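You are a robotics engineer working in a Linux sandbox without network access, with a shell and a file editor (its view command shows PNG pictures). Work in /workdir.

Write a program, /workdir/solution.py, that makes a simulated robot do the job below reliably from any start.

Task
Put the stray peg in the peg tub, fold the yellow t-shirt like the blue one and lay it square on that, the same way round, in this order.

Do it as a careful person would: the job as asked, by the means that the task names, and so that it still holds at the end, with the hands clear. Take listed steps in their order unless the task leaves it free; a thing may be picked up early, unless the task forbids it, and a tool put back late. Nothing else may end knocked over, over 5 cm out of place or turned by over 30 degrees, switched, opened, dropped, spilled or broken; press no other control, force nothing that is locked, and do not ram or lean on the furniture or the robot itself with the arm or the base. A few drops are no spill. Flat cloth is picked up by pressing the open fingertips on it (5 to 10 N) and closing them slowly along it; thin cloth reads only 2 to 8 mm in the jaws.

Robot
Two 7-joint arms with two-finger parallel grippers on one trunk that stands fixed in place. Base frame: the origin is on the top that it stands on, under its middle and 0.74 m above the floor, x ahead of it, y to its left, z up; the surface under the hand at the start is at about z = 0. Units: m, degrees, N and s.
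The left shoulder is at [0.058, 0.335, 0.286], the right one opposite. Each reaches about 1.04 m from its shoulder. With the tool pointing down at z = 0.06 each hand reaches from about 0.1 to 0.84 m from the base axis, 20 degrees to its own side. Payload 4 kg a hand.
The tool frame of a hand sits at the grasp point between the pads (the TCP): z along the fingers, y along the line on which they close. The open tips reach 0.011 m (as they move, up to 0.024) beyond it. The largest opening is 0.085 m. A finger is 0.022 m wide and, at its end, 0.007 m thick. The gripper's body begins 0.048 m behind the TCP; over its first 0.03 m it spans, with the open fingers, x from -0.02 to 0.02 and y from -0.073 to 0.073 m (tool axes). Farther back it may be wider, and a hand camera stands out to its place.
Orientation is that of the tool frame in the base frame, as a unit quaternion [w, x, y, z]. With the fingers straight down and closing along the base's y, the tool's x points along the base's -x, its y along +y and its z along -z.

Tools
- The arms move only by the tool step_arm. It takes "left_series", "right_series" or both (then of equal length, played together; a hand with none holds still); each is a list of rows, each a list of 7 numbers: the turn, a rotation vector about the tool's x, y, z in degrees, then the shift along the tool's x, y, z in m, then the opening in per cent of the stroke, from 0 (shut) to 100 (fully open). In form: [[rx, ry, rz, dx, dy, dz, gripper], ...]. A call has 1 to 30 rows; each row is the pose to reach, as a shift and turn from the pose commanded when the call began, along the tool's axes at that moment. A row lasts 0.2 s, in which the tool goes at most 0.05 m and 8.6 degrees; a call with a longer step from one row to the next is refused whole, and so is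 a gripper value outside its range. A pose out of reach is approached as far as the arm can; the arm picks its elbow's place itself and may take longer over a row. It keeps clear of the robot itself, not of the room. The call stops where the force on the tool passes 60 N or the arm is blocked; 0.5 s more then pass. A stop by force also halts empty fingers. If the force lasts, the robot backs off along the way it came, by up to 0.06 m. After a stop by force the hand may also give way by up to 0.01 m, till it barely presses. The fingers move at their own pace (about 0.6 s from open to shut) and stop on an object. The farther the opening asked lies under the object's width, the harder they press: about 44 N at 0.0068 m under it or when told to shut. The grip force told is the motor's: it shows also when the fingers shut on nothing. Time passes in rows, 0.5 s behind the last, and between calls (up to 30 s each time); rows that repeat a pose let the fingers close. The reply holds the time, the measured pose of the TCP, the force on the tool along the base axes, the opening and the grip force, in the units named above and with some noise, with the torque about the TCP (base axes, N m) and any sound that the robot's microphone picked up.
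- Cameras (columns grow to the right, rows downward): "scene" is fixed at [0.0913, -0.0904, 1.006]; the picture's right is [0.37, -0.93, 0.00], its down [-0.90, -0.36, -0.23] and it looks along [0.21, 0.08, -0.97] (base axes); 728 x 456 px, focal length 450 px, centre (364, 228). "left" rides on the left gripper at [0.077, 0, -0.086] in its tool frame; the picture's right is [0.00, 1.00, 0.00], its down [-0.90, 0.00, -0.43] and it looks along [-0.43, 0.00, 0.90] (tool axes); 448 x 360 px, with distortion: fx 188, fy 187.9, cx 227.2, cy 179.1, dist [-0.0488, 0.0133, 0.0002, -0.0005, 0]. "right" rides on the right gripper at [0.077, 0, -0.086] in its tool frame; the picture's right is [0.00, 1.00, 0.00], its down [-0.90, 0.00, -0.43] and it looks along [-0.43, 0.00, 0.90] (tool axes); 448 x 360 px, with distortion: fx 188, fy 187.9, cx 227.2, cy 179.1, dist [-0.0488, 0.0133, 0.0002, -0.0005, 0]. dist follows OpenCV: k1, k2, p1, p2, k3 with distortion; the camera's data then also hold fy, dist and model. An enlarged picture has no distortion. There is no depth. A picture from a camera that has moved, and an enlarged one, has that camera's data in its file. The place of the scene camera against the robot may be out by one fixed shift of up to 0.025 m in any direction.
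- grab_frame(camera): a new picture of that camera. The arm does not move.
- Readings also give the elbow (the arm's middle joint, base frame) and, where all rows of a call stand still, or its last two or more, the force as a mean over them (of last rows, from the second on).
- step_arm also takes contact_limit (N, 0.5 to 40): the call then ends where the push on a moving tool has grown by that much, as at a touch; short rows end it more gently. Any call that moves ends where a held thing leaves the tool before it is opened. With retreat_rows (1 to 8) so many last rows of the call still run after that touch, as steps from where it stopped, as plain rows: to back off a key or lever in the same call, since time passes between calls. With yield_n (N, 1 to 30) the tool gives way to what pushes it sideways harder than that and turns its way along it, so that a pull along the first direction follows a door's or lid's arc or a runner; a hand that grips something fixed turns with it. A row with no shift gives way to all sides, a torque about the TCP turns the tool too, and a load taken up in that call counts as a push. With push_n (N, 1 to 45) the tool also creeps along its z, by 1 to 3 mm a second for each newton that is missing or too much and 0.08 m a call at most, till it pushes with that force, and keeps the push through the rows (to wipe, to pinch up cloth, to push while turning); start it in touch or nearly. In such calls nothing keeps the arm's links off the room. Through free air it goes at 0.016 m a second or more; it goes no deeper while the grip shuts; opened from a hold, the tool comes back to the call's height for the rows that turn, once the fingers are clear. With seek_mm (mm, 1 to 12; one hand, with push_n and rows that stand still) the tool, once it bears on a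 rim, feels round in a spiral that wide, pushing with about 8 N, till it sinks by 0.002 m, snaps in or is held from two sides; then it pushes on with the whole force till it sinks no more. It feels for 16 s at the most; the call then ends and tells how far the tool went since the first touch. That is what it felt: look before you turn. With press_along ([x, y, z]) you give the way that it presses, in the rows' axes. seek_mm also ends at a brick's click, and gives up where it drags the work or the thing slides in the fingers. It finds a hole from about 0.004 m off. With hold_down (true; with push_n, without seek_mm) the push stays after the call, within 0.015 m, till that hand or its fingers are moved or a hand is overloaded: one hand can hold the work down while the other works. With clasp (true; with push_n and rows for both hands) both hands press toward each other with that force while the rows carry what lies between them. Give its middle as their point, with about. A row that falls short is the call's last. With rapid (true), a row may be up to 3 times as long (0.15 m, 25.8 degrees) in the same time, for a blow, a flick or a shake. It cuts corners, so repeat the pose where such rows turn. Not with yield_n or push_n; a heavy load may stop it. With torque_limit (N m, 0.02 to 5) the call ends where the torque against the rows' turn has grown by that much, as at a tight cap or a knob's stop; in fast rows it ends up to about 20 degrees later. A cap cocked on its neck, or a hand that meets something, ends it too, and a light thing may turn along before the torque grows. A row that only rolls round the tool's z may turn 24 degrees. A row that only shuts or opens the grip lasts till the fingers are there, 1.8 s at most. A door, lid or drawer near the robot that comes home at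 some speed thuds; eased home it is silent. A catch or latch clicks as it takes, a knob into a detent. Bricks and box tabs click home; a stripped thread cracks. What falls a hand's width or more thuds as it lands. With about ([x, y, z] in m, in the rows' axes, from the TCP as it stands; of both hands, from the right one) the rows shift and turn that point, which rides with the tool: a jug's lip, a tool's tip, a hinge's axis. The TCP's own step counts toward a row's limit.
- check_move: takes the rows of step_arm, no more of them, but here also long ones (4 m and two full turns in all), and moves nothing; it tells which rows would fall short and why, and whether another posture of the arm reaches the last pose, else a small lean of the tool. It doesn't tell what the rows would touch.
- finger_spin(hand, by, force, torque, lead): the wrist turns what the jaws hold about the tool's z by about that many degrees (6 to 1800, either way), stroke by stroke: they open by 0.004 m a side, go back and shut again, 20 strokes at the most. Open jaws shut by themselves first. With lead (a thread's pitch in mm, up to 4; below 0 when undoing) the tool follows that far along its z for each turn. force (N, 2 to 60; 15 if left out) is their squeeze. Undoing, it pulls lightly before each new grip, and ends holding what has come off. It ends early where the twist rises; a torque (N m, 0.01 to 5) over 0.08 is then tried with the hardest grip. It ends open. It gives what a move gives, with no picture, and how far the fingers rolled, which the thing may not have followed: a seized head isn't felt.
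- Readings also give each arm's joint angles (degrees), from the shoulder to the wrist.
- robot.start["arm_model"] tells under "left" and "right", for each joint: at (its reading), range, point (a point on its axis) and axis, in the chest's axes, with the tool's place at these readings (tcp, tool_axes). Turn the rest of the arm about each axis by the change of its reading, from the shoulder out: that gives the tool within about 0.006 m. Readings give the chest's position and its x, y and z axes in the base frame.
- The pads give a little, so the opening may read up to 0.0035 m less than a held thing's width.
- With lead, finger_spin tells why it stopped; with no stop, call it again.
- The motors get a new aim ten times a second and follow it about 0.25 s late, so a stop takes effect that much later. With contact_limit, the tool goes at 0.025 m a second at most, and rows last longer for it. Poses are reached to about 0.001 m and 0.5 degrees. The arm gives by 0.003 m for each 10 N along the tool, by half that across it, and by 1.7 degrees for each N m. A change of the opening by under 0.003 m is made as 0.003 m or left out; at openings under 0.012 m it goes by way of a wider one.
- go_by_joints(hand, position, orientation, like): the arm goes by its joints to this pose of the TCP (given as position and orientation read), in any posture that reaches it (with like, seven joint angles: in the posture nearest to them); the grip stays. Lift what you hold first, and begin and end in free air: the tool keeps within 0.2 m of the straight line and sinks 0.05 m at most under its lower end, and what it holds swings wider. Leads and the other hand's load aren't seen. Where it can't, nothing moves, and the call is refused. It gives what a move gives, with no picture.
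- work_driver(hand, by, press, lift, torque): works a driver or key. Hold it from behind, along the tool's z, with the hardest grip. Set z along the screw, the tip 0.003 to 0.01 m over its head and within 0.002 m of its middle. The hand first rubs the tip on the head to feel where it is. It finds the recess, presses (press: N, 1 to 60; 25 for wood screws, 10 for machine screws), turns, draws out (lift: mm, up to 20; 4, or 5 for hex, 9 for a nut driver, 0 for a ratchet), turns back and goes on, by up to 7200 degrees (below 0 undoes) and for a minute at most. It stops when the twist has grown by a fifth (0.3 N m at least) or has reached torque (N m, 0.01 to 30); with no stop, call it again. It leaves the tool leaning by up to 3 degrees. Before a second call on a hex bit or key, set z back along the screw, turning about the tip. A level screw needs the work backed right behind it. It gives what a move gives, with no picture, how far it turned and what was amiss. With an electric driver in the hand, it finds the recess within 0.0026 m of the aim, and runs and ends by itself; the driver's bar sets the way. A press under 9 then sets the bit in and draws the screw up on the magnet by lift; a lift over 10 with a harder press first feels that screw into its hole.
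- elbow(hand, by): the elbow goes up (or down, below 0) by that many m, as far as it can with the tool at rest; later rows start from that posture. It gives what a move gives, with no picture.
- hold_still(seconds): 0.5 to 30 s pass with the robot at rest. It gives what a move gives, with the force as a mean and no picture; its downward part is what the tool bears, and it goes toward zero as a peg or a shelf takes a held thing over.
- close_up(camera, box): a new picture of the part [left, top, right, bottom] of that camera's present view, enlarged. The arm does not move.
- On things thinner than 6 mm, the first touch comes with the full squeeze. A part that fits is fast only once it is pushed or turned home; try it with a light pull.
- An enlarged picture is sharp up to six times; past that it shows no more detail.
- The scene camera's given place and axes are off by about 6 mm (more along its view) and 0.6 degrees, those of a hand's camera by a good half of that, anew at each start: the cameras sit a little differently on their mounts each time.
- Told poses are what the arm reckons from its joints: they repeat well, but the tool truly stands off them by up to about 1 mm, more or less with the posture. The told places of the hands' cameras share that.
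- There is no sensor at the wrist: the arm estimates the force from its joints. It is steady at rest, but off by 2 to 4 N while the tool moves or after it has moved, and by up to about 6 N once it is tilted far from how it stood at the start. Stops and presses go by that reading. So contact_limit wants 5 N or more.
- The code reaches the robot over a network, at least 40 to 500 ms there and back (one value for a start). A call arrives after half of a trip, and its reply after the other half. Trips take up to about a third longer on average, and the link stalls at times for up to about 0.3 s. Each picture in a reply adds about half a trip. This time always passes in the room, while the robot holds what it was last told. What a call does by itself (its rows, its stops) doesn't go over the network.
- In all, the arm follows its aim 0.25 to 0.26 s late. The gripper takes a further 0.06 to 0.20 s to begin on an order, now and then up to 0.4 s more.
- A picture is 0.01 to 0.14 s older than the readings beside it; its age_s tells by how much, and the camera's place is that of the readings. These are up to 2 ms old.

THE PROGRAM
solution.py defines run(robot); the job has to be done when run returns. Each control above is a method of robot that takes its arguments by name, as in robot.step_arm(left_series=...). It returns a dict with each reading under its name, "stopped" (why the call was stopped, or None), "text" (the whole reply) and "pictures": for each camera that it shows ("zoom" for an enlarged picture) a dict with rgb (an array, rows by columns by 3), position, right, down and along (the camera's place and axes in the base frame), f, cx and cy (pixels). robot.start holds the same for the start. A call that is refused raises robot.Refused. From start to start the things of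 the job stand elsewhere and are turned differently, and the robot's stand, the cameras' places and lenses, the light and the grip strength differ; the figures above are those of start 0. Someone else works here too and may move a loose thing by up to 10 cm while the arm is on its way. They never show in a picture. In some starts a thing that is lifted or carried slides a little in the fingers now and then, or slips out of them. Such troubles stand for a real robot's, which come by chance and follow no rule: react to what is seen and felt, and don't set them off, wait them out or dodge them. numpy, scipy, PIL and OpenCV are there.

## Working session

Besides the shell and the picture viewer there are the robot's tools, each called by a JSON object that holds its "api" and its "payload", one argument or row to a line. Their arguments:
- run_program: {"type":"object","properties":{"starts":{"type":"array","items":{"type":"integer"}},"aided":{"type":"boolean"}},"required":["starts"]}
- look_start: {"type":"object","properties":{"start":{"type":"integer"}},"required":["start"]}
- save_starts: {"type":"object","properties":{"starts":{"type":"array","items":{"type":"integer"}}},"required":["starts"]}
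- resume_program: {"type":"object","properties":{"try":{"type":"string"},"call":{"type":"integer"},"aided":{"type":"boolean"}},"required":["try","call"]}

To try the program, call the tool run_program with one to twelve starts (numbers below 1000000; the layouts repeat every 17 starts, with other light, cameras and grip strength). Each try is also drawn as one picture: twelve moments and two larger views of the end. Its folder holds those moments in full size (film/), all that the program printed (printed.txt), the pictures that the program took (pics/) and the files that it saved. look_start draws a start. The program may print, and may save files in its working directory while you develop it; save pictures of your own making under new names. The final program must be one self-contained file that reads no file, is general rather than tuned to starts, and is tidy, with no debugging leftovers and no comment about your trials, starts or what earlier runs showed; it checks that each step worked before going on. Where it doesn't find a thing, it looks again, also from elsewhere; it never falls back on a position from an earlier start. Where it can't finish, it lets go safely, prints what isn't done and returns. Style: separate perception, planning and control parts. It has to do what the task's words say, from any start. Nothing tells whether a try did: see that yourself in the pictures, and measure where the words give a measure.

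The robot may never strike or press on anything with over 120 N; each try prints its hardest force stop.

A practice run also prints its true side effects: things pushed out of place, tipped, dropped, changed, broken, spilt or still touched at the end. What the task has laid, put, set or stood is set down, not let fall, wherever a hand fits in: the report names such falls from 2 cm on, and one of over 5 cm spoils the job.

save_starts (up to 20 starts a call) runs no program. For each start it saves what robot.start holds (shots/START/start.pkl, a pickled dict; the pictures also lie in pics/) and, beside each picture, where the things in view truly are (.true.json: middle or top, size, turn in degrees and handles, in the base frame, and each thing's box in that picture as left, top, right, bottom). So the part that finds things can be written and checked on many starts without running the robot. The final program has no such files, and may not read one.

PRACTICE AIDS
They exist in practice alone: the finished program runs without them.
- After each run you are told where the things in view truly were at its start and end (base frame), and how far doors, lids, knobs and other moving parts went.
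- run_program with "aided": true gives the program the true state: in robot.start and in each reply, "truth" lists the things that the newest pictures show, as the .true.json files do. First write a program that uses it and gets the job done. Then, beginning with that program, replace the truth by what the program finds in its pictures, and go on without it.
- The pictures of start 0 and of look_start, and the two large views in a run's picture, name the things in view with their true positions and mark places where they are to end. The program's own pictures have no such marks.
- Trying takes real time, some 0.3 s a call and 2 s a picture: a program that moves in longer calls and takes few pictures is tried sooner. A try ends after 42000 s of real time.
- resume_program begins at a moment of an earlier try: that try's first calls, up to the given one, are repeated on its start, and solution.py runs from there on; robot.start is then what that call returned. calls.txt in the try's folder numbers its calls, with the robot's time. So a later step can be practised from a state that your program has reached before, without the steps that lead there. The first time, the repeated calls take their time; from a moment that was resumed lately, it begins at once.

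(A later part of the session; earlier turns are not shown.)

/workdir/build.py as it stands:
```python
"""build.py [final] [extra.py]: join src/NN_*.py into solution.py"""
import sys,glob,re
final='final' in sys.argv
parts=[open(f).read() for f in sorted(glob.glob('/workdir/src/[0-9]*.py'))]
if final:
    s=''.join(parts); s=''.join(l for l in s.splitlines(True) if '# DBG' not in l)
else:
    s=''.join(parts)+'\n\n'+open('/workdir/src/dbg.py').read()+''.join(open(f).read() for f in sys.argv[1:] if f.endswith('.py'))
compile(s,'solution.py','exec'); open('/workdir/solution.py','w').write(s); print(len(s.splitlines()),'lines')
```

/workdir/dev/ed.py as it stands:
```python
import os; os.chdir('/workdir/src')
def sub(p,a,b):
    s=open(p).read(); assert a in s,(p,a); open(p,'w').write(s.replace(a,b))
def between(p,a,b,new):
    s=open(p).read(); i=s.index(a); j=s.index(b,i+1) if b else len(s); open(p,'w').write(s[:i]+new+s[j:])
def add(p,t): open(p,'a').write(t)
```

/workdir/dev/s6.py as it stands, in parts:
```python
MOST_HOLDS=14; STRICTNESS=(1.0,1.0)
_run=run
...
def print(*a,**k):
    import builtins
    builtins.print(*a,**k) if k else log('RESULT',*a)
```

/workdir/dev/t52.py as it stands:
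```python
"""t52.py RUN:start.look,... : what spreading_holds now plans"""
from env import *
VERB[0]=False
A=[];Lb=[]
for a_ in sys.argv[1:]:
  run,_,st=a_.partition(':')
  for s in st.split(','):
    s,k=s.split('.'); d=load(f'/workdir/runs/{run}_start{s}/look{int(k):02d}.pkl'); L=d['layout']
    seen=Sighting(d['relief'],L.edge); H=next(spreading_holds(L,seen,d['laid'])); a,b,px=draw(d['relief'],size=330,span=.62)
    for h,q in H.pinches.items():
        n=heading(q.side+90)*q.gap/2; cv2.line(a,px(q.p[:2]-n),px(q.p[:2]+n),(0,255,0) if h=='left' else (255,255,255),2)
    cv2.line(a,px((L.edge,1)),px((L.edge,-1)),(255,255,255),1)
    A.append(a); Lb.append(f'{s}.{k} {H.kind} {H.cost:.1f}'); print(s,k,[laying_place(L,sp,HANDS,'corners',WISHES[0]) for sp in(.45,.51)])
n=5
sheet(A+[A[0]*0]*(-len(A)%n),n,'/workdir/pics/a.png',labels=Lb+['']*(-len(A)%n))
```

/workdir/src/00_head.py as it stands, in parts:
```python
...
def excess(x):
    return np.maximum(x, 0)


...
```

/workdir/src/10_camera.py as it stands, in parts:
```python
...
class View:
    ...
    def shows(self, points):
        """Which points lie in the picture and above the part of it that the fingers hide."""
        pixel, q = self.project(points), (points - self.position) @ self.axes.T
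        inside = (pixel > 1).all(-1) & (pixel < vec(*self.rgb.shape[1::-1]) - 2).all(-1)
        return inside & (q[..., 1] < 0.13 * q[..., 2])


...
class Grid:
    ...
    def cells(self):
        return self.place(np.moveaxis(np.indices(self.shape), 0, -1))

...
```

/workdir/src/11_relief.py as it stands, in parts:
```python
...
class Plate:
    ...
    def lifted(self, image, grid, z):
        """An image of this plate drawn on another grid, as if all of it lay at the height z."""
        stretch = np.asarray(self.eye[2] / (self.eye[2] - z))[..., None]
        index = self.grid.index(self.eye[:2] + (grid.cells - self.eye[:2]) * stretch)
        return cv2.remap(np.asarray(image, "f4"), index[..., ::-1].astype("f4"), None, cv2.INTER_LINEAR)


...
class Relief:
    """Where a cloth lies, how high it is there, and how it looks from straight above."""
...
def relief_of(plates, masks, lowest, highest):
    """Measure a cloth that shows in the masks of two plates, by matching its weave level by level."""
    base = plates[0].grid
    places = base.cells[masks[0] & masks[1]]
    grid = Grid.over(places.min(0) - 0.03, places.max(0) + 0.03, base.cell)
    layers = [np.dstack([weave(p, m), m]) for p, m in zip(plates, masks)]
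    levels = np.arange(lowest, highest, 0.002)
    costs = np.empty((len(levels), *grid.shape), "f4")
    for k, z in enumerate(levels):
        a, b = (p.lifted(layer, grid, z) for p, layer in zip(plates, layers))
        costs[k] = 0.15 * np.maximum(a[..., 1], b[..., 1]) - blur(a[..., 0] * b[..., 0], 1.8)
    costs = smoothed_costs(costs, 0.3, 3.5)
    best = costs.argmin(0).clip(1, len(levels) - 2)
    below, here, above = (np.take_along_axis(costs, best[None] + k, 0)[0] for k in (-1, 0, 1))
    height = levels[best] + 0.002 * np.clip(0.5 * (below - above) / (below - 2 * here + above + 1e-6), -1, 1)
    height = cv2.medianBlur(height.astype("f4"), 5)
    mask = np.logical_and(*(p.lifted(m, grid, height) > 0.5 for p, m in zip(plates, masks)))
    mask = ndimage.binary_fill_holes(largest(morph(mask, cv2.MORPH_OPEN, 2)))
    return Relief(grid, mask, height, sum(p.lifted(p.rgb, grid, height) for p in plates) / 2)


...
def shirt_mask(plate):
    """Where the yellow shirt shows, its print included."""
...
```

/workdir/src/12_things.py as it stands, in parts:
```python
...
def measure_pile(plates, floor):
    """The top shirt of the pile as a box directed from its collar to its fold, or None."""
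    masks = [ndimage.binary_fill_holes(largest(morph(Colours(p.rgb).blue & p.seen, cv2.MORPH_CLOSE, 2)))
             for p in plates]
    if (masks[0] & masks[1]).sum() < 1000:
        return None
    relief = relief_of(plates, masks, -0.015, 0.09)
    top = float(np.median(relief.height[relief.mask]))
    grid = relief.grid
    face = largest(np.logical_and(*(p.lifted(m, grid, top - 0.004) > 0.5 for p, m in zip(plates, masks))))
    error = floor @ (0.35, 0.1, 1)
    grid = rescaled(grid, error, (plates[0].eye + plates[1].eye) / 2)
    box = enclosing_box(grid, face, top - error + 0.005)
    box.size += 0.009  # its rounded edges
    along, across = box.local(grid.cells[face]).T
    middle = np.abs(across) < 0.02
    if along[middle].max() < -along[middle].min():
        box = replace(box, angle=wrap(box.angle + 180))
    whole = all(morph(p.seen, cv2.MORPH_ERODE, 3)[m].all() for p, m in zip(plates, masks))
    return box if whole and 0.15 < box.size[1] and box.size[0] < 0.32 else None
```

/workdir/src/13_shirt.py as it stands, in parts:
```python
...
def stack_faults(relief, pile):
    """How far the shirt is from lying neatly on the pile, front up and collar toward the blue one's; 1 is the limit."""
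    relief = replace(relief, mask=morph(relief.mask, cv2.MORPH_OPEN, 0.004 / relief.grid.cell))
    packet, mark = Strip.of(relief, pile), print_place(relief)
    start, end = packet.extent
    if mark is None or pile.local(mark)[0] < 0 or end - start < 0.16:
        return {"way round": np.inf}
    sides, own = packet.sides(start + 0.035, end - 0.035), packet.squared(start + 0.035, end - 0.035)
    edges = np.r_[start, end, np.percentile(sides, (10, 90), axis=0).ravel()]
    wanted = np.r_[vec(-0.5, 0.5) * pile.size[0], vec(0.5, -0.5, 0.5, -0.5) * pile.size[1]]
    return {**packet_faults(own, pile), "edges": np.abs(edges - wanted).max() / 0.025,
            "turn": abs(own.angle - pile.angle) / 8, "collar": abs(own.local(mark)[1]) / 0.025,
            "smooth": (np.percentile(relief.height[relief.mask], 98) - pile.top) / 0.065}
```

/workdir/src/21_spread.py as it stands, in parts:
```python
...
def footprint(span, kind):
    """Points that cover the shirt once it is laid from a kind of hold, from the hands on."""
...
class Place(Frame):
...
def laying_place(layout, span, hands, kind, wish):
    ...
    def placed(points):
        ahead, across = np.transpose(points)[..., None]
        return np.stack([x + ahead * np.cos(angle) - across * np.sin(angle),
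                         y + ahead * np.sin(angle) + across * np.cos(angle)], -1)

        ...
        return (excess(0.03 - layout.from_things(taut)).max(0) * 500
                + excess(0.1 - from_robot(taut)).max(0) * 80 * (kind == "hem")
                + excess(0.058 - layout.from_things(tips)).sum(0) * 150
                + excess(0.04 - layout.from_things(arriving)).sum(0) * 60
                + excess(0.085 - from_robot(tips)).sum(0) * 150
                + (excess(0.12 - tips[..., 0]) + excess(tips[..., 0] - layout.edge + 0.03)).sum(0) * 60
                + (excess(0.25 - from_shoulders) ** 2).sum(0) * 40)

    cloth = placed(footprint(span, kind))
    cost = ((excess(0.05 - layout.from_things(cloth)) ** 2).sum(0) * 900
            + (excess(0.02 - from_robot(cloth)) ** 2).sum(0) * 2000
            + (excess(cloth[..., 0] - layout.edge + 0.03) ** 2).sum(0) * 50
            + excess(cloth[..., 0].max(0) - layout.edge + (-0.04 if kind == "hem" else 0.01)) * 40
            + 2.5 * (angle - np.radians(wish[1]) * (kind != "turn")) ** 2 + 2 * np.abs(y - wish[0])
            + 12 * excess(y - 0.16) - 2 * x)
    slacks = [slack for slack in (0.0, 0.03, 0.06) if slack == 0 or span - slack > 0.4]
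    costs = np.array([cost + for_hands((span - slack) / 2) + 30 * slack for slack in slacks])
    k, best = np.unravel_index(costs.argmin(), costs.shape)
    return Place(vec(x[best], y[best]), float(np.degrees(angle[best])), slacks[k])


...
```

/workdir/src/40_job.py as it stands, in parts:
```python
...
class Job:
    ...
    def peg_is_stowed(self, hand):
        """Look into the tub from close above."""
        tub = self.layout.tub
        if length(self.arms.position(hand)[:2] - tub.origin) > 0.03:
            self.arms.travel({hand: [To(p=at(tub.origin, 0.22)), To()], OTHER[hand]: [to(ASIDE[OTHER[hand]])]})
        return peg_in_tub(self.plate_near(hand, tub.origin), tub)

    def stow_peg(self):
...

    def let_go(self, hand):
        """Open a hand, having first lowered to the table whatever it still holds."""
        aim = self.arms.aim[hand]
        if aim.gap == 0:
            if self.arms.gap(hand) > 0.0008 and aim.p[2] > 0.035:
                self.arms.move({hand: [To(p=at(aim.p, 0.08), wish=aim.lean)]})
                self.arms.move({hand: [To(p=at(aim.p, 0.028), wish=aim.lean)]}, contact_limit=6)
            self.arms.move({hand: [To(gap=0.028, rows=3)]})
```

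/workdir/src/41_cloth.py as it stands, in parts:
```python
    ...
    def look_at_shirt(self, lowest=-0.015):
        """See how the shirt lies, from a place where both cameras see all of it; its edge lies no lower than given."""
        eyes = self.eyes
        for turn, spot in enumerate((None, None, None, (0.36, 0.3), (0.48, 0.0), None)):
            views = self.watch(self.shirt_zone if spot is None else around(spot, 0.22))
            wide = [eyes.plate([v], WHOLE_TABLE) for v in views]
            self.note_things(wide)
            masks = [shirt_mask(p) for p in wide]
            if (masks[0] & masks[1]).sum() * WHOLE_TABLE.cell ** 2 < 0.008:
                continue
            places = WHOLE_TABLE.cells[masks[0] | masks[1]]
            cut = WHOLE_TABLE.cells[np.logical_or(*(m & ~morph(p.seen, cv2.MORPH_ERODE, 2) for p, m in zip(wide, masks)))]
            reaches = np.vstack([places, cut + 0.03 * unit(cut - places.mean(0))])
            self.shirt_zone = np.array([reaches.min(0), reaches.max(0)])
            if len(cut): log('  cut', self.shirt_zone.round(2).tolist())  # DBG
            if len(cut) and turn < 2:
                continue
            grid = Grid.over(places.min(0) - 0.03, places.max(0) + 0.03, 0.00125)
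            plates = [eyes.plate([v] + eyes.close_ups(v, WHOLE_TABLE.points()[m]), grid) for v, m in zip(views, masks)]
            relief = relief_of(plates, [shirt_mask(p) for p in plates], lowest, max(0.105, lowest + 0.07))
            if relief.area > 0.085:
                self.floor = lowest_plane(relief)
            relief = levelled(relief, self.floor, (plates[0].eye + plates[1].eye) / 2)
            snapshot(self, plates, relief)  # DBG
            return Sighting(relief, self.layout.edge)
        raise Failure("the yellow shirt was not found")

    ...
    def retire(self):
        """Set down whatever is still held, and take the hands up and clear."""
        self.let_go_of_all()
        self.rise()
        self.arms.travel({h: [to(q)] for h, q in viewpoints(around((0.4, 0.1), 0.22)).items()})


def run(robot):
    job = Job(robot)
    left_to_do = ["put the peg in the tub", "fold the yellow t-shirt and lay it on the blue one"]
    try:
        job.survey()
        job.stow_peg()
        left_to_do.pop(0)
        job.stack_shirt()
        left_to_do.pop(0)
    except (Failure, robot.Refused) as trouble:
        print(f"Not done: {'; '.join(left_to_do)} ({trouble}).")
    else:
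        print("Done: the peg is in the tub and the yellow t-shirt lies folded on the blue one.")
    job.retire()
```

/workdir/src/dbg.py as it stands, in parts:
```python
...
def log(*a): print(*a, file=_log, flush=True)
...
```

```bash
cd /workdir/dev; cat > /tmp/p.py <<'E'
from ed import *
sub('21_spread.py','''            + excess(cloth[..., 0].max(0) - layout.edge + (-0.04 if kind == "hem" else 0.01)) * 40
''','''            + (100 * excess(overhang + 0.01) if span > 0.4 else 40 * excess(overhang - 0.04))
''')
sub('21_spread.py','''    cloth = placed(footprint(span, kind))
''','''    cloth = placed(footprint(span, kind))
    overhang = cloth[..., 0].max(0) - layout.edge
''')
E
PYTHONPATH=.:$PYTHONPATH python3 /tmp/p.py; python3 t52.py 044:96.3,96.5,96.8,92.15,85.2,87.3,97.3; cat t15.py mock.py | head -90
```

```text
96 3 [Place(origin=array([0.15, 0.16]), angle=-5.0, slack=0.0), Place(origin=array([0.13, 0.16]), angle=-5.0, slack=0.0)]
96 5 [Place(origin=array([0.16, 0.15]), angle=-5.0, slack=0.0), Place(origin=array([0.13, 0.14]), angle=-5.0, slack=0.0)]
96 8 [Place(origin=array([0.16, 0.15]), angle=-5.0, slack=0.0), Place(origin=array([0.13, 0.15]), angle=-5.0, slack=0.0)]
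92 15 [Place(origin=array([0.13, 0.2 ]), angle=0.0, slack=0.0), Place(origin=array([0.12, 0.19]), angle=0.0, slack=0.0)]
85 2 [Place(origin=array([0.22, 0.09]), angle=5.0, slack=0.03), Place(origin=array([0.13, 0.05]), angle=-14.999999999999998, slack=0.0)]
87 3 [Place(origin=array([0.19, 0.01]), angle=25.0, slack=0.03), Place(origin=array([ 0.13, -0.02]), angle=25.0, slack=0.03)]
97 3 [Place(origin=array([ 0.16, -0.1 ]), angle=10.0, slack=0.0), Place(origin=array([ 0.17, -0.1 ]), angle=10.0, slack=0.0)]
from mock import *
import time
d=load('/workdir/runs/026_start29/look09.pkl'); S=Sighting(d['relief'],d['layout'].edge); R=Mock(); job=Job(R); job.layout=d['layout']
def cut(f):
    m=S.relief.mask&f(*np.moveaxis(S.fit.local(S.relief.grid.cells),-1,0)); return Sighting(replace(S.relief,mask=m),S.edge)
pre=[Sighting(load('/workdir/runs/026_start29/look%02d.pkl'%k)['relief'],S.edge) for k in range(1,9)]
looks=iter(pre+[S,cut(lambda a,c:c<.092),cut(lambda a,c:abs(c)<.094),cut(lambda a,c:(abs(c)<.094)&(a>-.22)),S])
job.look_at_shirt=lambda *a:next(looks); job.look_at_pile=lambda:Box(vec(.442,.259),18.4,vec(.2264,.1867),.0436)
t=time.time(); S.lies_flat=lambda:True; job.spread_=job.spread; job.spread=lambda:(job.shake_out(job.first_in_reach(spreading_holds(job.layout,pre[0],job.laid))),job.shake_out(job.first_in_reach(spreading_holds(job.layout,S,Laid()))),[next(looks) for _ in range(9)])[-1][-1]
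print(job.fold_and_stack(5),R.t,time.time()-t)
from env import *
def note(*a): pass
import builtins
G=sys.modules['env'].__dict__
G['note']=lambda *a:None; G['held_snapshot']=lambda *a:None; G['_N']=[0]; G['snapshot']=lambda *a:None
class Mock:
    class Refused(Exception): pass
    def __init__(s):
        s.p={'left':vec(.4,.25,.4),'right':vec(.4,-.1,.4)}; s.r={h:Pose(0,0,vec(0,0),0).rotation for h in HANDS}; s.g={h:.085 for h in HANDS}; s.t=0; s.trace=[]
        s.start={'pictures':{h:dict(rgb=np.zeros((4,4,3)),right=[1,0,0],down=[0,1,0],along=[0,0,1],position=[0,0,0],f=1,cx=1,cy=1) for h in HANDS}}
    def st(s):
        d={'stopped':None,'text':'','time':s.t}
        for h in HANDS: d.update({h+'_position':s.p[h],h+'_orientation':np.roll(s.r[h].as_quat(),1),h+'_finger_gap':max(s.g[h],.003),h+'_contact_force':[0,0,0],h+'_joint angles':[0]*7})
        return d
    def hold_still(s,**k): return s.st()
    def check_move(s,**k): return s.st()
    def step_arm(s,rapid=False,contact_limit=None,**k):
        for h in HANDS:
            rows=k.get(h+'_series')
            if not rows: continue
            assert len(rows)<=30; p0,r0=s.p[h],s.r[h]
            for row in rows:
                r=r0*Rotation.from_rotvec(row[:3],degrees=True); p=p0+r0.apply(row[3:6]); f=3 if rapid else 1
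                assert length(p-s.p[h])<=.05*f and np.degrees((s.r[h].inv()*r).magnitude())<=8.6*f and 0<=row[6]<=100,(h,length(p-s.p[h]),np.degrees((s.r[h].inv()*r).magnitude()))
                s.p[h],s.r[h],s.g[h]=p,r,row[6]*STROKE/100; s.trace.append((h,p,s.g[h]))
        s.t+=.2*len(rows or k['left_series'])+.5
        return s.st()
```

```bash
cd /workdir; grep -h TRUTH runs/044_start82/log.txt; for s in 82 83 84 85 86 87 88 94 97; do grep -h TRUTH runs/044_start$s/log.txt | cut -c1-330; done; cat dev/t36.py; cd dev; python3 see.py 044:82,83,84,85,86,87,88,94,97 -1 99 330 z
```

```text
TRUTH {'name': 'yellow t-shirt', 'centre': [0.321, 0.522, 0.056], 'corners': [[0.188, 0.493, 0.049], [0.358, 0.399, 0.052], [0.453, 0.554, 0.058], [0.272, 0.662, 0.053]], 'top_z': 0.078, 'own_corners': [[0.224, 0.517, 0.052], [0.277, 0.584, 0.057], [0.268, 0.506, 0.066], [0.3, 0.565, 0.059]], 'lies_open': 0.28, 'neck': [0.232, 0.593, 0.043]} {'name': 'folded blue t-shirt', 'centre': [0.306, 0.531, 0.031], 'size': [0.189, 0.229, 0.021], 'yaw': 61.0, 'tilt': 0, 'foot_top_z': [0.021, 0.042]}
TRUTH {'name': 'yellow t-shirt', 'centre': [0.321, 0.522, 0.056], 'corners': [[0.188, 0.493, 0.049], [0.358, 0.399, 0.052], [0.453, 0.554, 0.058], [0.272, 0.662, 0.053]], 'top_z': 0.078, 'own_corners': [[0.224, 0.517, 0.052], [0.277, 0.584, 0.057], [0.268, 0.506, 0.066], [0.3, 0.565, 0.059]], 'lies_open': 0.28, 'neck': [0.232, 0
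TRUTH {'name': 'yellow t-shirt', 'centre': [0.395, 0.259, 0.055], 'corners': [[0.266, 0.278, 0.056], [0.364, 0.121, 0.046], [0.525, 0.243, 0.055], [0.416, 0.387, 0.06]], 'top_z': 0.076, 'own_corners': [[0.342, 0.168, 0.046], [0.289, 0.248, 0.048], [0.379, 0.213, 0.063], [0.354, 0.242, 0.065]], 'lies_open': 0.29, 'neck': [0.307, 
TRUTH {'name': 'yellow t-shirt', 'centre': [0.415, 0.495, 0.056], 'corners': [[0.281, 0.54, 0.045], [0.376, 0.369, 0.044], [0.542, 0.464, 0.059], [0.457, 0.609, 0.066]], 'top_z': 0.082, 'own_corners': [[0.354, 0.425, 0.052], [0.291, 0.511, 0.051], [0.374, 0.495, 0.052], [0.372, 0.468, 0.051]], 'lies_open': 0.28, 'neck': [0.307, 
TRUTH {'name': 'yellow t-shirt', 'centre': [0.274, 0.454, 0.055], 'corners': [[0.165, 0.55, 0.05], [0.167, 0.352, 0.042], [0.368, 0.359, 0.055], [0.369, 0.546, 0.061]], 'top_z': 0.074, 'own_corners': [[0.189, 0.41, 0.044], [0.195, 0.515, 0.046], [0.227, 0.432, 0.053], [0.227, 0.483, 0.047]], 'lies_open': 0.31, 'neck': [0.154, 0.
TRUTH {'name': 'yellow t-shirt', 'centre': [0.322, 0.475, 0.057], 'corners': [[0.206, 0.415, 0.047], [0.373, 0.357, 0.063], [0.438, 0.514, 0.058], [0.281, 0.605, 0.055]], 'top_z': 0.083, 'own_corners': [[0.227, 0.48, 0.046], [0.262, 0.554, 0.056], [0.27, 0.47, 0.062], [0.287, 0.512, 0.056]], 'lies_open': 0.27, 'neck': [0.236, 0.
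TRUTH {'name': 'yellow t-shirt', 'centre': [0.305, 0.4, 0.056], 'corners': [[0.182, 0.476, 0.04], [0.229, 0.278, 0.044], [0.42, 0.341, 0.053], [0.375, 0.512, 0.059]], 'top_z': 0.08, 'own_corners': [[0.244, 0.357, 0.051], [0.219, 0.437, 0.045], [0.258, 0.361, 0.07], [0.248, 0.372, 0.062]], 'lies_open': 0.3, 'neck': [0.19, 0.366, 
TRUTH {'name': 'yellow t-shirt', 'centre': [0.383, 0.488, 0.058], 'corners': [[0.28, 0.39, 0.038], [0.473, 0.404, 0.052], [0.488, 0.562, 0.056], [0.278, 0.572, 0.056]], 'top_z': 0.085, 'own_corners': [[0.289, 0.46, 0.051], [0.32, 0.53, 0.049], [0.326, 0.491, 0.058], [0.338, 0.485, 0.052]], 'lies_open': 0.29, 'neck': [0.268, 0.49
TRUTH {'name': 'yellow t-shirt', 'centre': [0.316, 0.525, 0.054], 'corners': [[0.193, 0.444, 0.046], [0.394, 0.417, 0.056], [0.435, 0.591, 0.054], [0.246, 0.654, 0.053]], 'top_z': 0.076, 'own_corners': [[0.231, 0.507, 0.052], [0.25, 0.6, 0.048], [0.244, 0.539, 0.053], [0.281, 0.551, 0.047]], 'lies_open': 0.31, 'neck': [0.197, 0.
TRUTH {'name': 'yellow t-shirt', 'centre': [0.454, 0.262, 0.055], 'corners': [[0.343, 0.342, 0.069], [0.389, 0.131, 0.045], [0.57, 0.203, 0.051], [0.522, 0.375, 0.061]], 'top_z': 0.076, 'own_corners': [[0.372, 0.151, 0.052], [0.335, 0.286, 0.048], [0.414, 0.232, 0.052], [0.42, 0.269, 0.049]], 'lies_open': 0.29, 'neck': [0.352, 0
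"""t36.py RUN:start ... : flat, half, strip, packet, final"""
from t33 import *
VERB[0]=False
rows=[]
for a_ in sys.argv[1:]:
  run,_,st=a_.partition(':')
  for s in st.split(','):
    D=f'/workdir/runs/{run}_start{s}'; txt=open(D+'/log.txt').read(); import re
    seq=re.findall(r'LOOK (\d+)|(HALF)',txt); ks=[int(seq[i-1][0]) for i,x in enumerate(seq) if x[1]]
    for k in ks[-int(os.environ.get('N',1)):]:
      A=[];B=[]
      for j in range(5):
        f=D+'/look%02d.pkl'%(k-1+j); w=[370,290,200,210,240][j]
        ok=os.path.exists(f) and (j<2 or ['STRIP','PACKET','FINAL'][j-2] in txt.split('LOOK %d '%(k-1+j))[1].split('LOOK')[0])
        if not ok: A.append(np.zeros((370,w,3),'u1')); B.append(A[-1]); continue
        d=load(f); R=d['relief']
        if j==0: F=Sighting(R,d['layout'].edge).fit
        if j==4:
            t=d['truth'].get('folded blue t-shirt'); P=d['layout'].pile; F=Frame(vec(*t['centre'][:2]),t['yaw']-90) if t else P; R=replace(R,height=R.height-.042)
        a,b,px=upright(R,F,size=(w,370),mid=[-.21,-.21,-.21,-.12,0][j],hm=.04 if j<3 else .06,cell=.0013 if j<4 else .0011); marks(f,(a,b),px)
        if j==4:
            for im in (a,b): cv2.polylines(im,[np.array([px(F.world((x*.1145,y*.0945))) for x,y in((1,1),(1,-1),(-1,-1),(-1,1))])],True,(255,255,255),1)
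        A.append(a); B.append(b)
      cv2.putText(A[0],f'{run}:{s}.{k-1}',(4,16),0,.55,(255,255,255),1)
      rows.append(np.hstack(A+B[int(os.environ.get('H',2)):4]))
im=np.vstack(rows); sc=min(1,1750/im.shape[1],1500/im.shape[0])
cv2.imwrite('/workdir/pics/a.png',cv2.resize(im,None,fx=sc,fy=sc,interpolation=cv2.INTER_AREA))
```

View /workdir/pics/a.png

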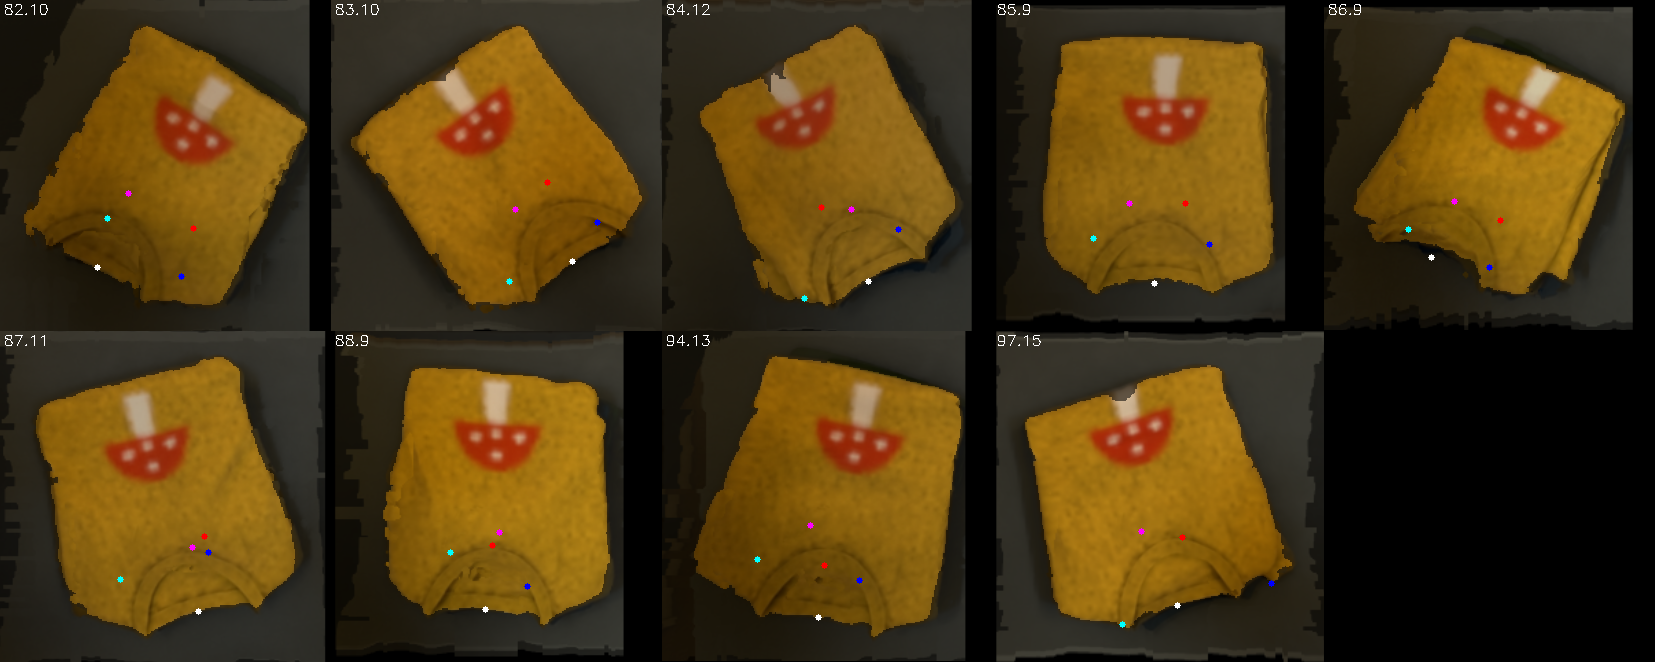

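```bash
cd /workdir/dev; cat > /tmp/p.py <<'E'
from ed import *
sub('13_shirt.py','- pile.top) / 0.065}','- pile.top) / 0.056}')
sub('41_cloth.py','''            relief = relief_of(plates, [shirt_mask(p) for p in plates], lowest, max(0.105, lowest + 0.07))
''','''            relief = relief_of(plates, [shirt_mask(p) for p in plates], lowest, max(0.105, lowest + 0.07))
            if relief is None:
                continue
''')
sub('11_relief.py','''by matching its weave level by level."""
    base = plates[0].grid
    places = base.cells[masks[0] & masks[1]]
''','''by matching its weave level by level;
    None if too little of it shows."""
    base = plates[0].grid
    places = base.cells[masks[0] & masks[1]]
    if len(places) < 1000:
        return None
''')
sub('11_relief.py','''    return Relief(grid, mask, height, sum(p.lifted(p.rgb, grid, height) for p in plates) / 2)
''','''    relief = Relief(grid, mask, height, sum(p.lifted(p.rgb, grid, height) for p in plates) / 2)
    return relief if relief.area > 0.006 else None
''')
sub('12_things.py','''    if (masks[0] & masks[1]).sum() < 1000:
        return None
    relief = relief_of(plates, masks, -0.015, 0.09)
''','''    relief = relief_of(plates, masks, -0.015, 0.09)
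    if relief is None:
        return None
''')
between('41_cloth.py','def run(robot)',None,'''def run(robot):
    job = Job(robot)
    peg, shirt = "put the peg in the tub", "fold the yellow t-shirt and lay it on the blue one"
    steps = ((job.survey, (peg, shirt)), (job.stow_peg, (peg, shirt)), (job.stack_shirt, (shirt,)), (job.recheck_peg, (peg,)))
    for step, left_to_do in steps:
        try:
            step()
        except Exception as trouble:  # whatever it is, the hands must still let go safely
            print(f"Not done: {'; '.join(left_to_do)} ({trouble}).")
            import traceback; log(traceback.format_exc())  # DBG
            break
    else:
        print("Done: the peg is in the tub and the yellow t-shirt lies folded on the blue one.")
    with suppress(robot.Refused):
        job.retire()
''')
sub('40_job.py','''    def let_go(self, hand):''','''    def recheck_peg(self):
        """Make sure that the cloth has not swept the peg out of the tub."""
        if not self.peg_is_stowed("right" if self.layout.tub.origin[1] < 0.15 else "left"):
            self.stow_peg()

    def let_go(self, hand):''')
E
PYTHONPATH=.:$PYTHONPATH python3 /tmp/p.py; sed -i 's/MOST_HOLDS=14; STRICTNESS=(1.0,1.0)/MOST_HOLDS=22; STRICTNESS=STRICTNESS[:3]/' s6.py; python3 t15.py | tail -4; cd ..; python3 build.py dev/s6.py
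```

```text
  in turn [0.004, 0.03, -0.055]
PACKET 0.3 [-0.22   0.005] 94/-93 93/-93 94/-93 93/-94 93/-94 len=0.4 wid=0.0 sid=0.0 squ=0.0
PLAN move {'left': ([0.341, 0.048], 69, [-6.0, -12.0]), 'right': ([0.285, -0.1], 69, [0.0, -6.0])} [] 0 1.33
True 72.10000000000001 15.653427839279175
2225 lines
```

{"api": "run_program", "payload": {
  "starts": [89,90,91,92,93,95,96,98,104,109,113,114],
  "aided": true
}}

```text
start 89: the program ran to its end; ended at 721 s after 429 calls; force stops 0; side effects: none; picture: runs/045_start89/film.png
truly, at the start (base frame, m): stray peg middle [0.272, -0.082, 0.005], turned 164.0 degrees; peg tub top [0.491, -0.127, 0.004], turned 92.0 degrees; yellow t-shirt middle [0.312, 0.137, 0.022], its own corners (two of the hem, then the upper outer ends) [[0.364, 0.137, 0.005], [0.344, 0.131, 0.002], [0.283, 0.199, 0.001], [0.385, 0.048, 0.001]], the middle of its top edge [0.258, 0.1, 0.002], 23% lying open; peg tub middle [0.491, -0.127, 0.02], turned 92.0 degrees; folded blue t-shirt middle [0.266, 0.519, 0.031], turned 69.0 degrees; folded green t-shirt middle [0.272, 0.522, 0.01], turned 66.0 degrees
truly, at the end (base frame, m): stray peg middle [0.492, -0.13, 0.009], turned 90.0 degrees; peg tub top [0.491, -0.127, 0.004], turned 92.0 degrees; yellow t-shirt middle [0.278, 0.501, 0.056], its own corners (two of the hem, then the upper outer ends) [[0.2, 0.496, 0.049], [0.229, 0.559, 0.06], [0.22, 0.486, 0.062], [0.243, 0.549, 0.053]], the middle of its top edge [0.163, 0.543, 0.043], 29% lying open

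start 90: the program ran to its end; ended at 671 s after 372 calls; force stops 0; side effects: none; picture: runs/045_start90/film.png
truly, at the start (base frame, m): stray peg middle [0.254, -0.136, 0.005], turned -48.0 degrees; peg tub top [0.477, -0.192, 0.004], turned 79.0 degrees; yellow t-shirt middle [0.481, 0.109, 0.022], its own corners (two of the hem, then the upper outer ends) [[0.532, 0.1, 0.005], [0.512, 0.097, 0.002], [0.462, 0.174, 0.001], [0.54, 0.009, 0.001]], the middle of its top edge [0.422, 0.08, 0.002], 23% lying open; peg tub middle [0.477, -0.192, 0.02], turned 79.0 degrees
truly, at the end (base frame, m): stray peg middle [0.478, -0.191, 0.009], turned -101.0 degrees; peg tub top [0.477, -0.192, 0.004], turned 79.0 degrees; yellow t-shirt middle [0.461, 0.497, 0.056], its own corners (two of the hem, then the upper outer ends) [[0.388, 0.498, 0.052], [0.403, 0.551, 0.044], [0.4, 0.475, 0.063], [0.422, 0.522, 0.056]], the middle of its top edge [0.345, 0.529, 0.043], 30% lying open

start 91: the program ran to its end; ended at 468 s after 293 calls; force stops 0; side effects: none; picture: runs/045_start91/film.png
truly, at the start (base frame, m): stray peg middle [0.223, -0.012, 0.005], turned 88.0 degrees; peg tub top [0.451, -0.142, 0.004], turned 42.0 degrees; yellow t-shirt middle [0.434, 0.157, 0.022], its own corners (two of the hem, then the upper outer ends) [[0.48, 0.181, 0.005], [0.466, 0.167, 0.002], [0.379, 0.197, 0.001], [0.541, 0.114, 0.001]], the middle of its top edge [0.405, 0.098, 0.002], 23% lying open; peg tub middle [0.451, -0.142, 0.02], turned 42.0 degrees; folded blue t-shirt middle [0.37, 0.526, 0.031], turned 102.0 degrees; folded green t-shirt middle [0.368, 0.528, 0.01], turned 99.0 degrees
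truly, at the end (base frame, m): stray peg middle [0.447, -0.144, 0.009], turned 42.0 degrees; peg tub top [0.451, -0.142, 0.004], turned 42.0 degrees; yellow t-shirt middle [0.388, 0.527, 0.056], its own corners (two of the hem, then the upper outer ends) [[0.322, 0.472, 0.05], [0.296, 0.542, 0.05], [0.327, 0.512, 0.053], [0.344, 0.516, 0.052]], the middle of its top edge [0.278, 0.501, 0.043], 29% lying open

start 92: the program ran to its end; ended at 336 s after 203 calls; force stops 0; side effects: none; picture: runs/045_start92/film.png
truly, at the start (base frame, m): stray peg middle [0.114, -0.088, 0.005], turned -159.0 degrees; peg tub top [0.327, -0.102, 0.004], turned 55.0 degrees; yellow t-shirt middle [0.331, 0.202, 0.022], its own corners (two of the hem, then the upper outer ends) [[0.382, 0.216, 0.005], [0.364, 0.204, 0.002], [0.286, 0.253, 0.001], [0.427, 0.137, 0.001]], the middle of its top edge [0.29, 0.151, 0.002], 23% lying open; peg tub middle [0.327, -0.102, 0.02], turned 55.0 degrees; folded blue t-shirt middle [0.312, 0.512, 0.031], turned 87.0 degrees; folded green t-shirt middle [0.314, 0.523, 0.01], turned 84.0 degrees
truly, at the end (base frame, m): stray peg middle [0.33, -0.098, 0.009], turned -125.0 degrees; peg tub top [0.327, -0.102, 0.004], turned 55.0 degrees; yellow t-shirt middle [0.326, 0.516, 0.057], its own corners (two of the hem, then the upper outer ends) [[0.25, 0.433, 0.044], [0.257, 0.556, 0.044], [0.284, 0.522, 0.062], [0.274, 0.523, 0.048]], the middle of its top edge [0.206, 0.542, 0.043], 29% lying open

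start 93: the program ran to its end; ended at 299 s after 163 calls; force stops 0; side effects: none; picture: runs/045_start93/film.png
truly, at the start (base frame, m): stray peg middle [0.335, -0.024, 0.005], turned 78.0 degrees; peg tub top [0.469, -0.197, 0.004], turned 91.0 degrees; yellow t-shirt middle [0.465, 0.144, 0.022], its own corners (two of the hem, then the upper outer ends) [[0.512, 0.167, 0.005], [0.497, 0.152, 0.002], [0.412, 0.186, 0.001], [0.57, 0.097, 0.001]], the middle of its top edge [0.434, 0.087, 0.002], 23% lying open; folded blue t-shirt middle [0.4, 0.362, 0.031], turned 84.0 degrees; folded green t-shirt middle [0.403, 0.376, 0.01], turned 81.0 degrees; peg tub middle [0.469, -0.197, 0.02], turned 91.0 degrees
truly, at the end (base frame, m): stray peg middle [0.468, -0.203, 0.009], turned 90.0 degrees; peg tub top [0.469, -0.197, 0.004], turned 91.0 degrees; yellow t-shirt middle [0.409, 0.362, 0.054], its own corners (two of the hem, then the upper outer ends) [[0.322, 0.324, 0.05], [0.34, 0.412, 0.05], [0.348, 0.401, 0.049], [0.358, 0.382, 0.054]], the middle of its top edge [0.284, 0.367, 0.043], 32% lying open

start 95: the program ran to its end; ended at 693 s after 393 calls; force stops 0; side effects: none; picture: runs/045_start95/film.png
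truly, at the start (base frame, m): stray peg middle [0.327, -0.015, 0.005], turned 157.0 degrees; peg tub top [0.473, -0.218, 0.004], turned 59.0 degrees; yellow t-shirt middle [0.465, 0.177, 0.022], its own corners (two of the hem, then the upper outer ends) [[0.515, 0.192, 0.005], [0.498, 0.18, 0.002], [0.419, 0.227, 0.001], [0.562, 0.114, 0.001]], the middle of its top edge [0.425, 0.125, 0.002], 23% lying open; peg tub middle [0.473, -0.218, 0.02], turned 59.0 degrees; folded blue t-shirt middle [0.316, 0.416, 0.031], turned 84.0 degrees; folded green t-shirt middle [0.318, 0.43, 0.01], turned 81.0 degrees
truly, at the end (base frame, m): stray peg middle [0.476, -0.215, 0.009], turned -121.0 degrees; peg tub top [0.473, -0.218, 0.004], turned 59.0 degrees; yellow t-shirt middle [0.33, 0.419, 0.057], its own corners (two of the hem, then the upper outer ends) [[0.266, 0.394, 0.047], [0.269, 0.483, 0.049], [0.266, 0.43, 0.05], [0.275, 0.422, 0.049]], the middle of its top edge [0.212, 0.421, 0.043], 30% lying open

start 96: the program ran to its end; ended at 705 s after 377 calls; force stops 0; side effects: none; picture: runs/045_start96/film.png
truly, at the start (base frame, m): stray peg middle [0.104, -0.005, 0.005], turned -100.0 degrees; peg tub top [0.346, -0.098, 0.004], turned -102.0 degrees; yellow t-shirt middle [0.315, 0.165, 0.022], its own corners (two of the hem, then the upper outer ends) [[0.367, 0.159, 0.005], [0.347, 0.155, 0.002], [0.292, 0.229, 0.001], [0.381, 0.069, 0.001]], the middle of its top edge [0.259, 0.132, 0.002], 23% lying open; peg tub middle [0.346, -0.098, 0.02], turned -102.0 degrees; folded blue t-shirt middle [0.324, 0.46, 0.031], turned 118.0 degrees; folded green t-shirt middle [0.322, 0.471, 0.01], turned 116.0 degrees
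truly, at the end (base frame, m): stray peg middle [0.352, -0.097, 0.009], turned -101.0 degrees; peg tub top [0.355, -0.104, 0.004], turned -99.0 degrees; yellow t-shirt middle [0.333, 0.461, 0.056], its own corners (two of the hem, then the upper outer ends) [[0.315, 0.351, 0.045], [0.262, 0.466, 0.052], [0.253, 0.468, 0.055], [0.287, 0.389, 0.047]], the middle of its top edge [0.227, 0.407, 0.042], 30% lying open

start 98: the program ran to its end; ended at 288 s after 165 calls; force stops 0; side effects: none; picture: runs/045_start98/film.png
truly, at the start (base frame, m): stray peg middle [0.368, -0.135, 0.005], turned 58.0 degrees; peg tub top [0.406, -0.301, 0.004], turned 75.0 degrees; yellow t-shirt middle [0.422, 0.146, 0.022], its own corners (two of the hem, then the upper outer ends) [[0.47, 0.167, 0.005], [0.455, 0.153, 0.002], [0.371, 0.191, 0.001], [0.526, 0.095, 0.001]], the middle of its top edge [0.389, 0.09, 0.002], 23% lying open; peg tub middle [0.406, -0.301, 0.02], turned 75.0 degrees; folded blue t-shirt middle [0.316, 0.39, 0.031], turned 76.0 degrees; folded green t-shirt middle [0.32, 0.4, 0.01], turned 74.0 degrees
truly, at the end (base frame, m): stray peg middle [0.405, -0.304, 0.009], turned 74.0 degrees; peg tub top [0.406, -0.301, 0.004], turned 75.0 degrees; yellow t-shirt middle [0.324, 0.386, 0.056], its own corners (two of the hem, then the upper outer ends) [[0.203, 0.339, 0.043], [0.247, 0.467, 0.054], [0.294, 0.387, 0.067], [0.284, 0.413, 0.051]], the middle of its top edge [0.216, 0.409, 0.044], 29% lying open

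start 104: the program ran to its end; ended at 304 s after 159 calls; force stops 0; side effects: none; picture: runs/045_start104/film.png
truly, at the start (base frame, m): stray peg middle [0.154, -0.113, 0.005], turned -50.0 degrees; peg tub top [0.451, -0.191, 0.004], turned 109.0 degrees; yellow t-shirt middle [0.387, 0.171, 0.022], its own corners (two of the hem, then the upper outer ends) [[0.439, 0.171, 0.005], [0.419, 0.165, 0.002], [0.356, 0.232, 0.001], [0.461, 0.083, 0.001]], the middle of its top edge [0.334, 0.132, 0.002], 22% lying open; peg tub middle [0.451, -0.191, 0.02], turned 109.0 degrees; folded blue t-shirt middle [0.283, 0.395, 0.031], turned 105.0 degrees; folded green t-shirt middle [0.281, 0.397, 0.01], turned 102.0 degrees
truly, at the end (base frame, m): stray peg middle [0.45, -0.189, 0.009], turned -70.0 degrees; peg tub top [0.451, -0.191, 0.004], turned 109.0 degrees; yellow t-shirt middle [0.295, 0.399, 0.053], its own corners (two of the hem, then the upper outer ends) [[0.242, 0.337, 0.054], [0.204, 0.42, 0.05], [0.27, 0.357, 0.055], [0.233, 0.401, 0.047]], the middle of its top edge [0.171, 0.395, 0.043], 32% lying open

start 109: the program ran to its end; ended at 282 s after 149 calls; force stops 0; side effects: none; picture: runs/045_start109/film.png
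truly, at the start (base frame, m): stray peg middle [0.114, -0.088, 0.005], turned -159.0 degrees; peg tub top [0.327, -0.102, 0.004], turned 55.0 degrees; yellow t-shirt middle [0.331, 0.202, 0.022], its own corners (two of the hem, then the upper outer ends) [[0.382, 0.216, 0.005], [0.364, 0.204, 0.002], [0.286, 0.253, 0.001], [0.427, 0.137, 0.001]], the middle of its top edge [0.29, 0.151, 0.002], 23% lying open; peg tub middle [0.327, -0.102, 0.02], turned 55.0 degrees; folded blue t-shirt middle [0.312, 0.512, 0.031], turned 87.0 degrees
truly, at the end (base frame, m): stray peg middle [0.331, -0.098, 0.009], turned -125.0 degrees; peg tub top [0.327, -0.102, 0.004], turned 55.0 degrees; yellow t-shirt middle [0.323, 0.518, 0.055], its own corners (two of the hem, then the upper outer ends) [[0.25, 0.48, 0.054], [0.212, 0.596, 0.04], [0.296, 0.481, 0.071], [0.275, 0.508, 0.05]], the middle of its top edge [0.216, 0.527, 0.043], 28% lying open

start 113: the program ran to its end; ended at 235 s after 150 calls; force stops 0; side effects: kid tee on the floor; picture: runs/045_start113/film.png
truly, at the start (base frame, m): stray peg middle [0.104, -0.005, 0.005], turned -100.0 degrees; peg tub top [0.346, -0.098, 0.004], turned -102.0 degrees; yellow t-shirt middle [0.315, 0.165, 0.022], its own corners (two of the hem, then the upper outer ends) [[0.367, 0.159, 0.005], [0.347, 0.155, 0.002], [0.292, 0.229, 0.001], [0.381, 0.069, 0.001]], the middle of its top edge [0.259, 0.132, 0.002], 23% lying open; peg tub middle [0.346, -0.098, 0.02], turned -102.0 degrees; folded blue t-shirt middle [0.324, 0.46, 0.031], turned 118.0 degrees; folded green t-shirt middle [0.322, 0.471, 0.01], turned 116.0 degrees
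truly, at the end (base frame, m): stray peg middle [0.351, -0.093, 0.009], turned -107.0 degrees; peg tub top [0.354, -0.099, 0.004], turned -104.0 degrees; yellow t-shirt middle [0.544, 0.151, -0.726], its own corners (two of the hem, then the upper outer ends) [[0.56, 0.167, -0.738], [0.634, 0.187, -0.739], [0.514, 0.274, -0.739], [0.526, 0.121, -0.739]], the middle of its top edge [0.379, 0.173, -0.736], 38% lying open

start 114: the program ran to its end; ended at 791 s after 447 calls; force stops 0; side effects: none; picture: runs/045_start114/film.png
truly, at the start (base frame, m): stray peg middle [0.337, -0.089, 0.005], turned 159.0 degrees; peg tub top [0.538, -0.273, 0.004], turned 118.0 degrees; yellow t-shirt middle [0.424, 0.049, 0.022], its own corners (two of the hem, then the upper outer ends) [[0.476, 0.047, 0.005], [0.456, 0.041, 0.002], [0.395, 0.111, 0.001], [0.496, -0.042, 0.001]], the middle of its top edge [0.37, 0.012, 0.002], 23% lying open; peg tub middle [0.538, -0.273, 0.02], turned 118.0 degrees; folded blue t-shirt middle [0.44, 0.26, 0.031], turned 108.0 degrees; folded green t-shirt middle [0.438, 0.264, 0.01], turned 105.0 degrees
truly, at the end (base frame, m): stray peg middle [0.539, -0.272, 0.009], turned 117.0 degrees; peg tub top [0.538, -0.273, 0.004], turned 118.0 degrees; yellow t-shirt middle [0.454, 0.27, 0.056], its own corners (two of the hem, then the upper outer ends) [[0.389, 0.196, 0.044], [0.36, 0.29, 0.046], [0.407, 0.329, 0.05], [0.402, 0.211, 0.062]], the middle of its top edge [0.342, 0.246, 0.043], 29% lying open
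```

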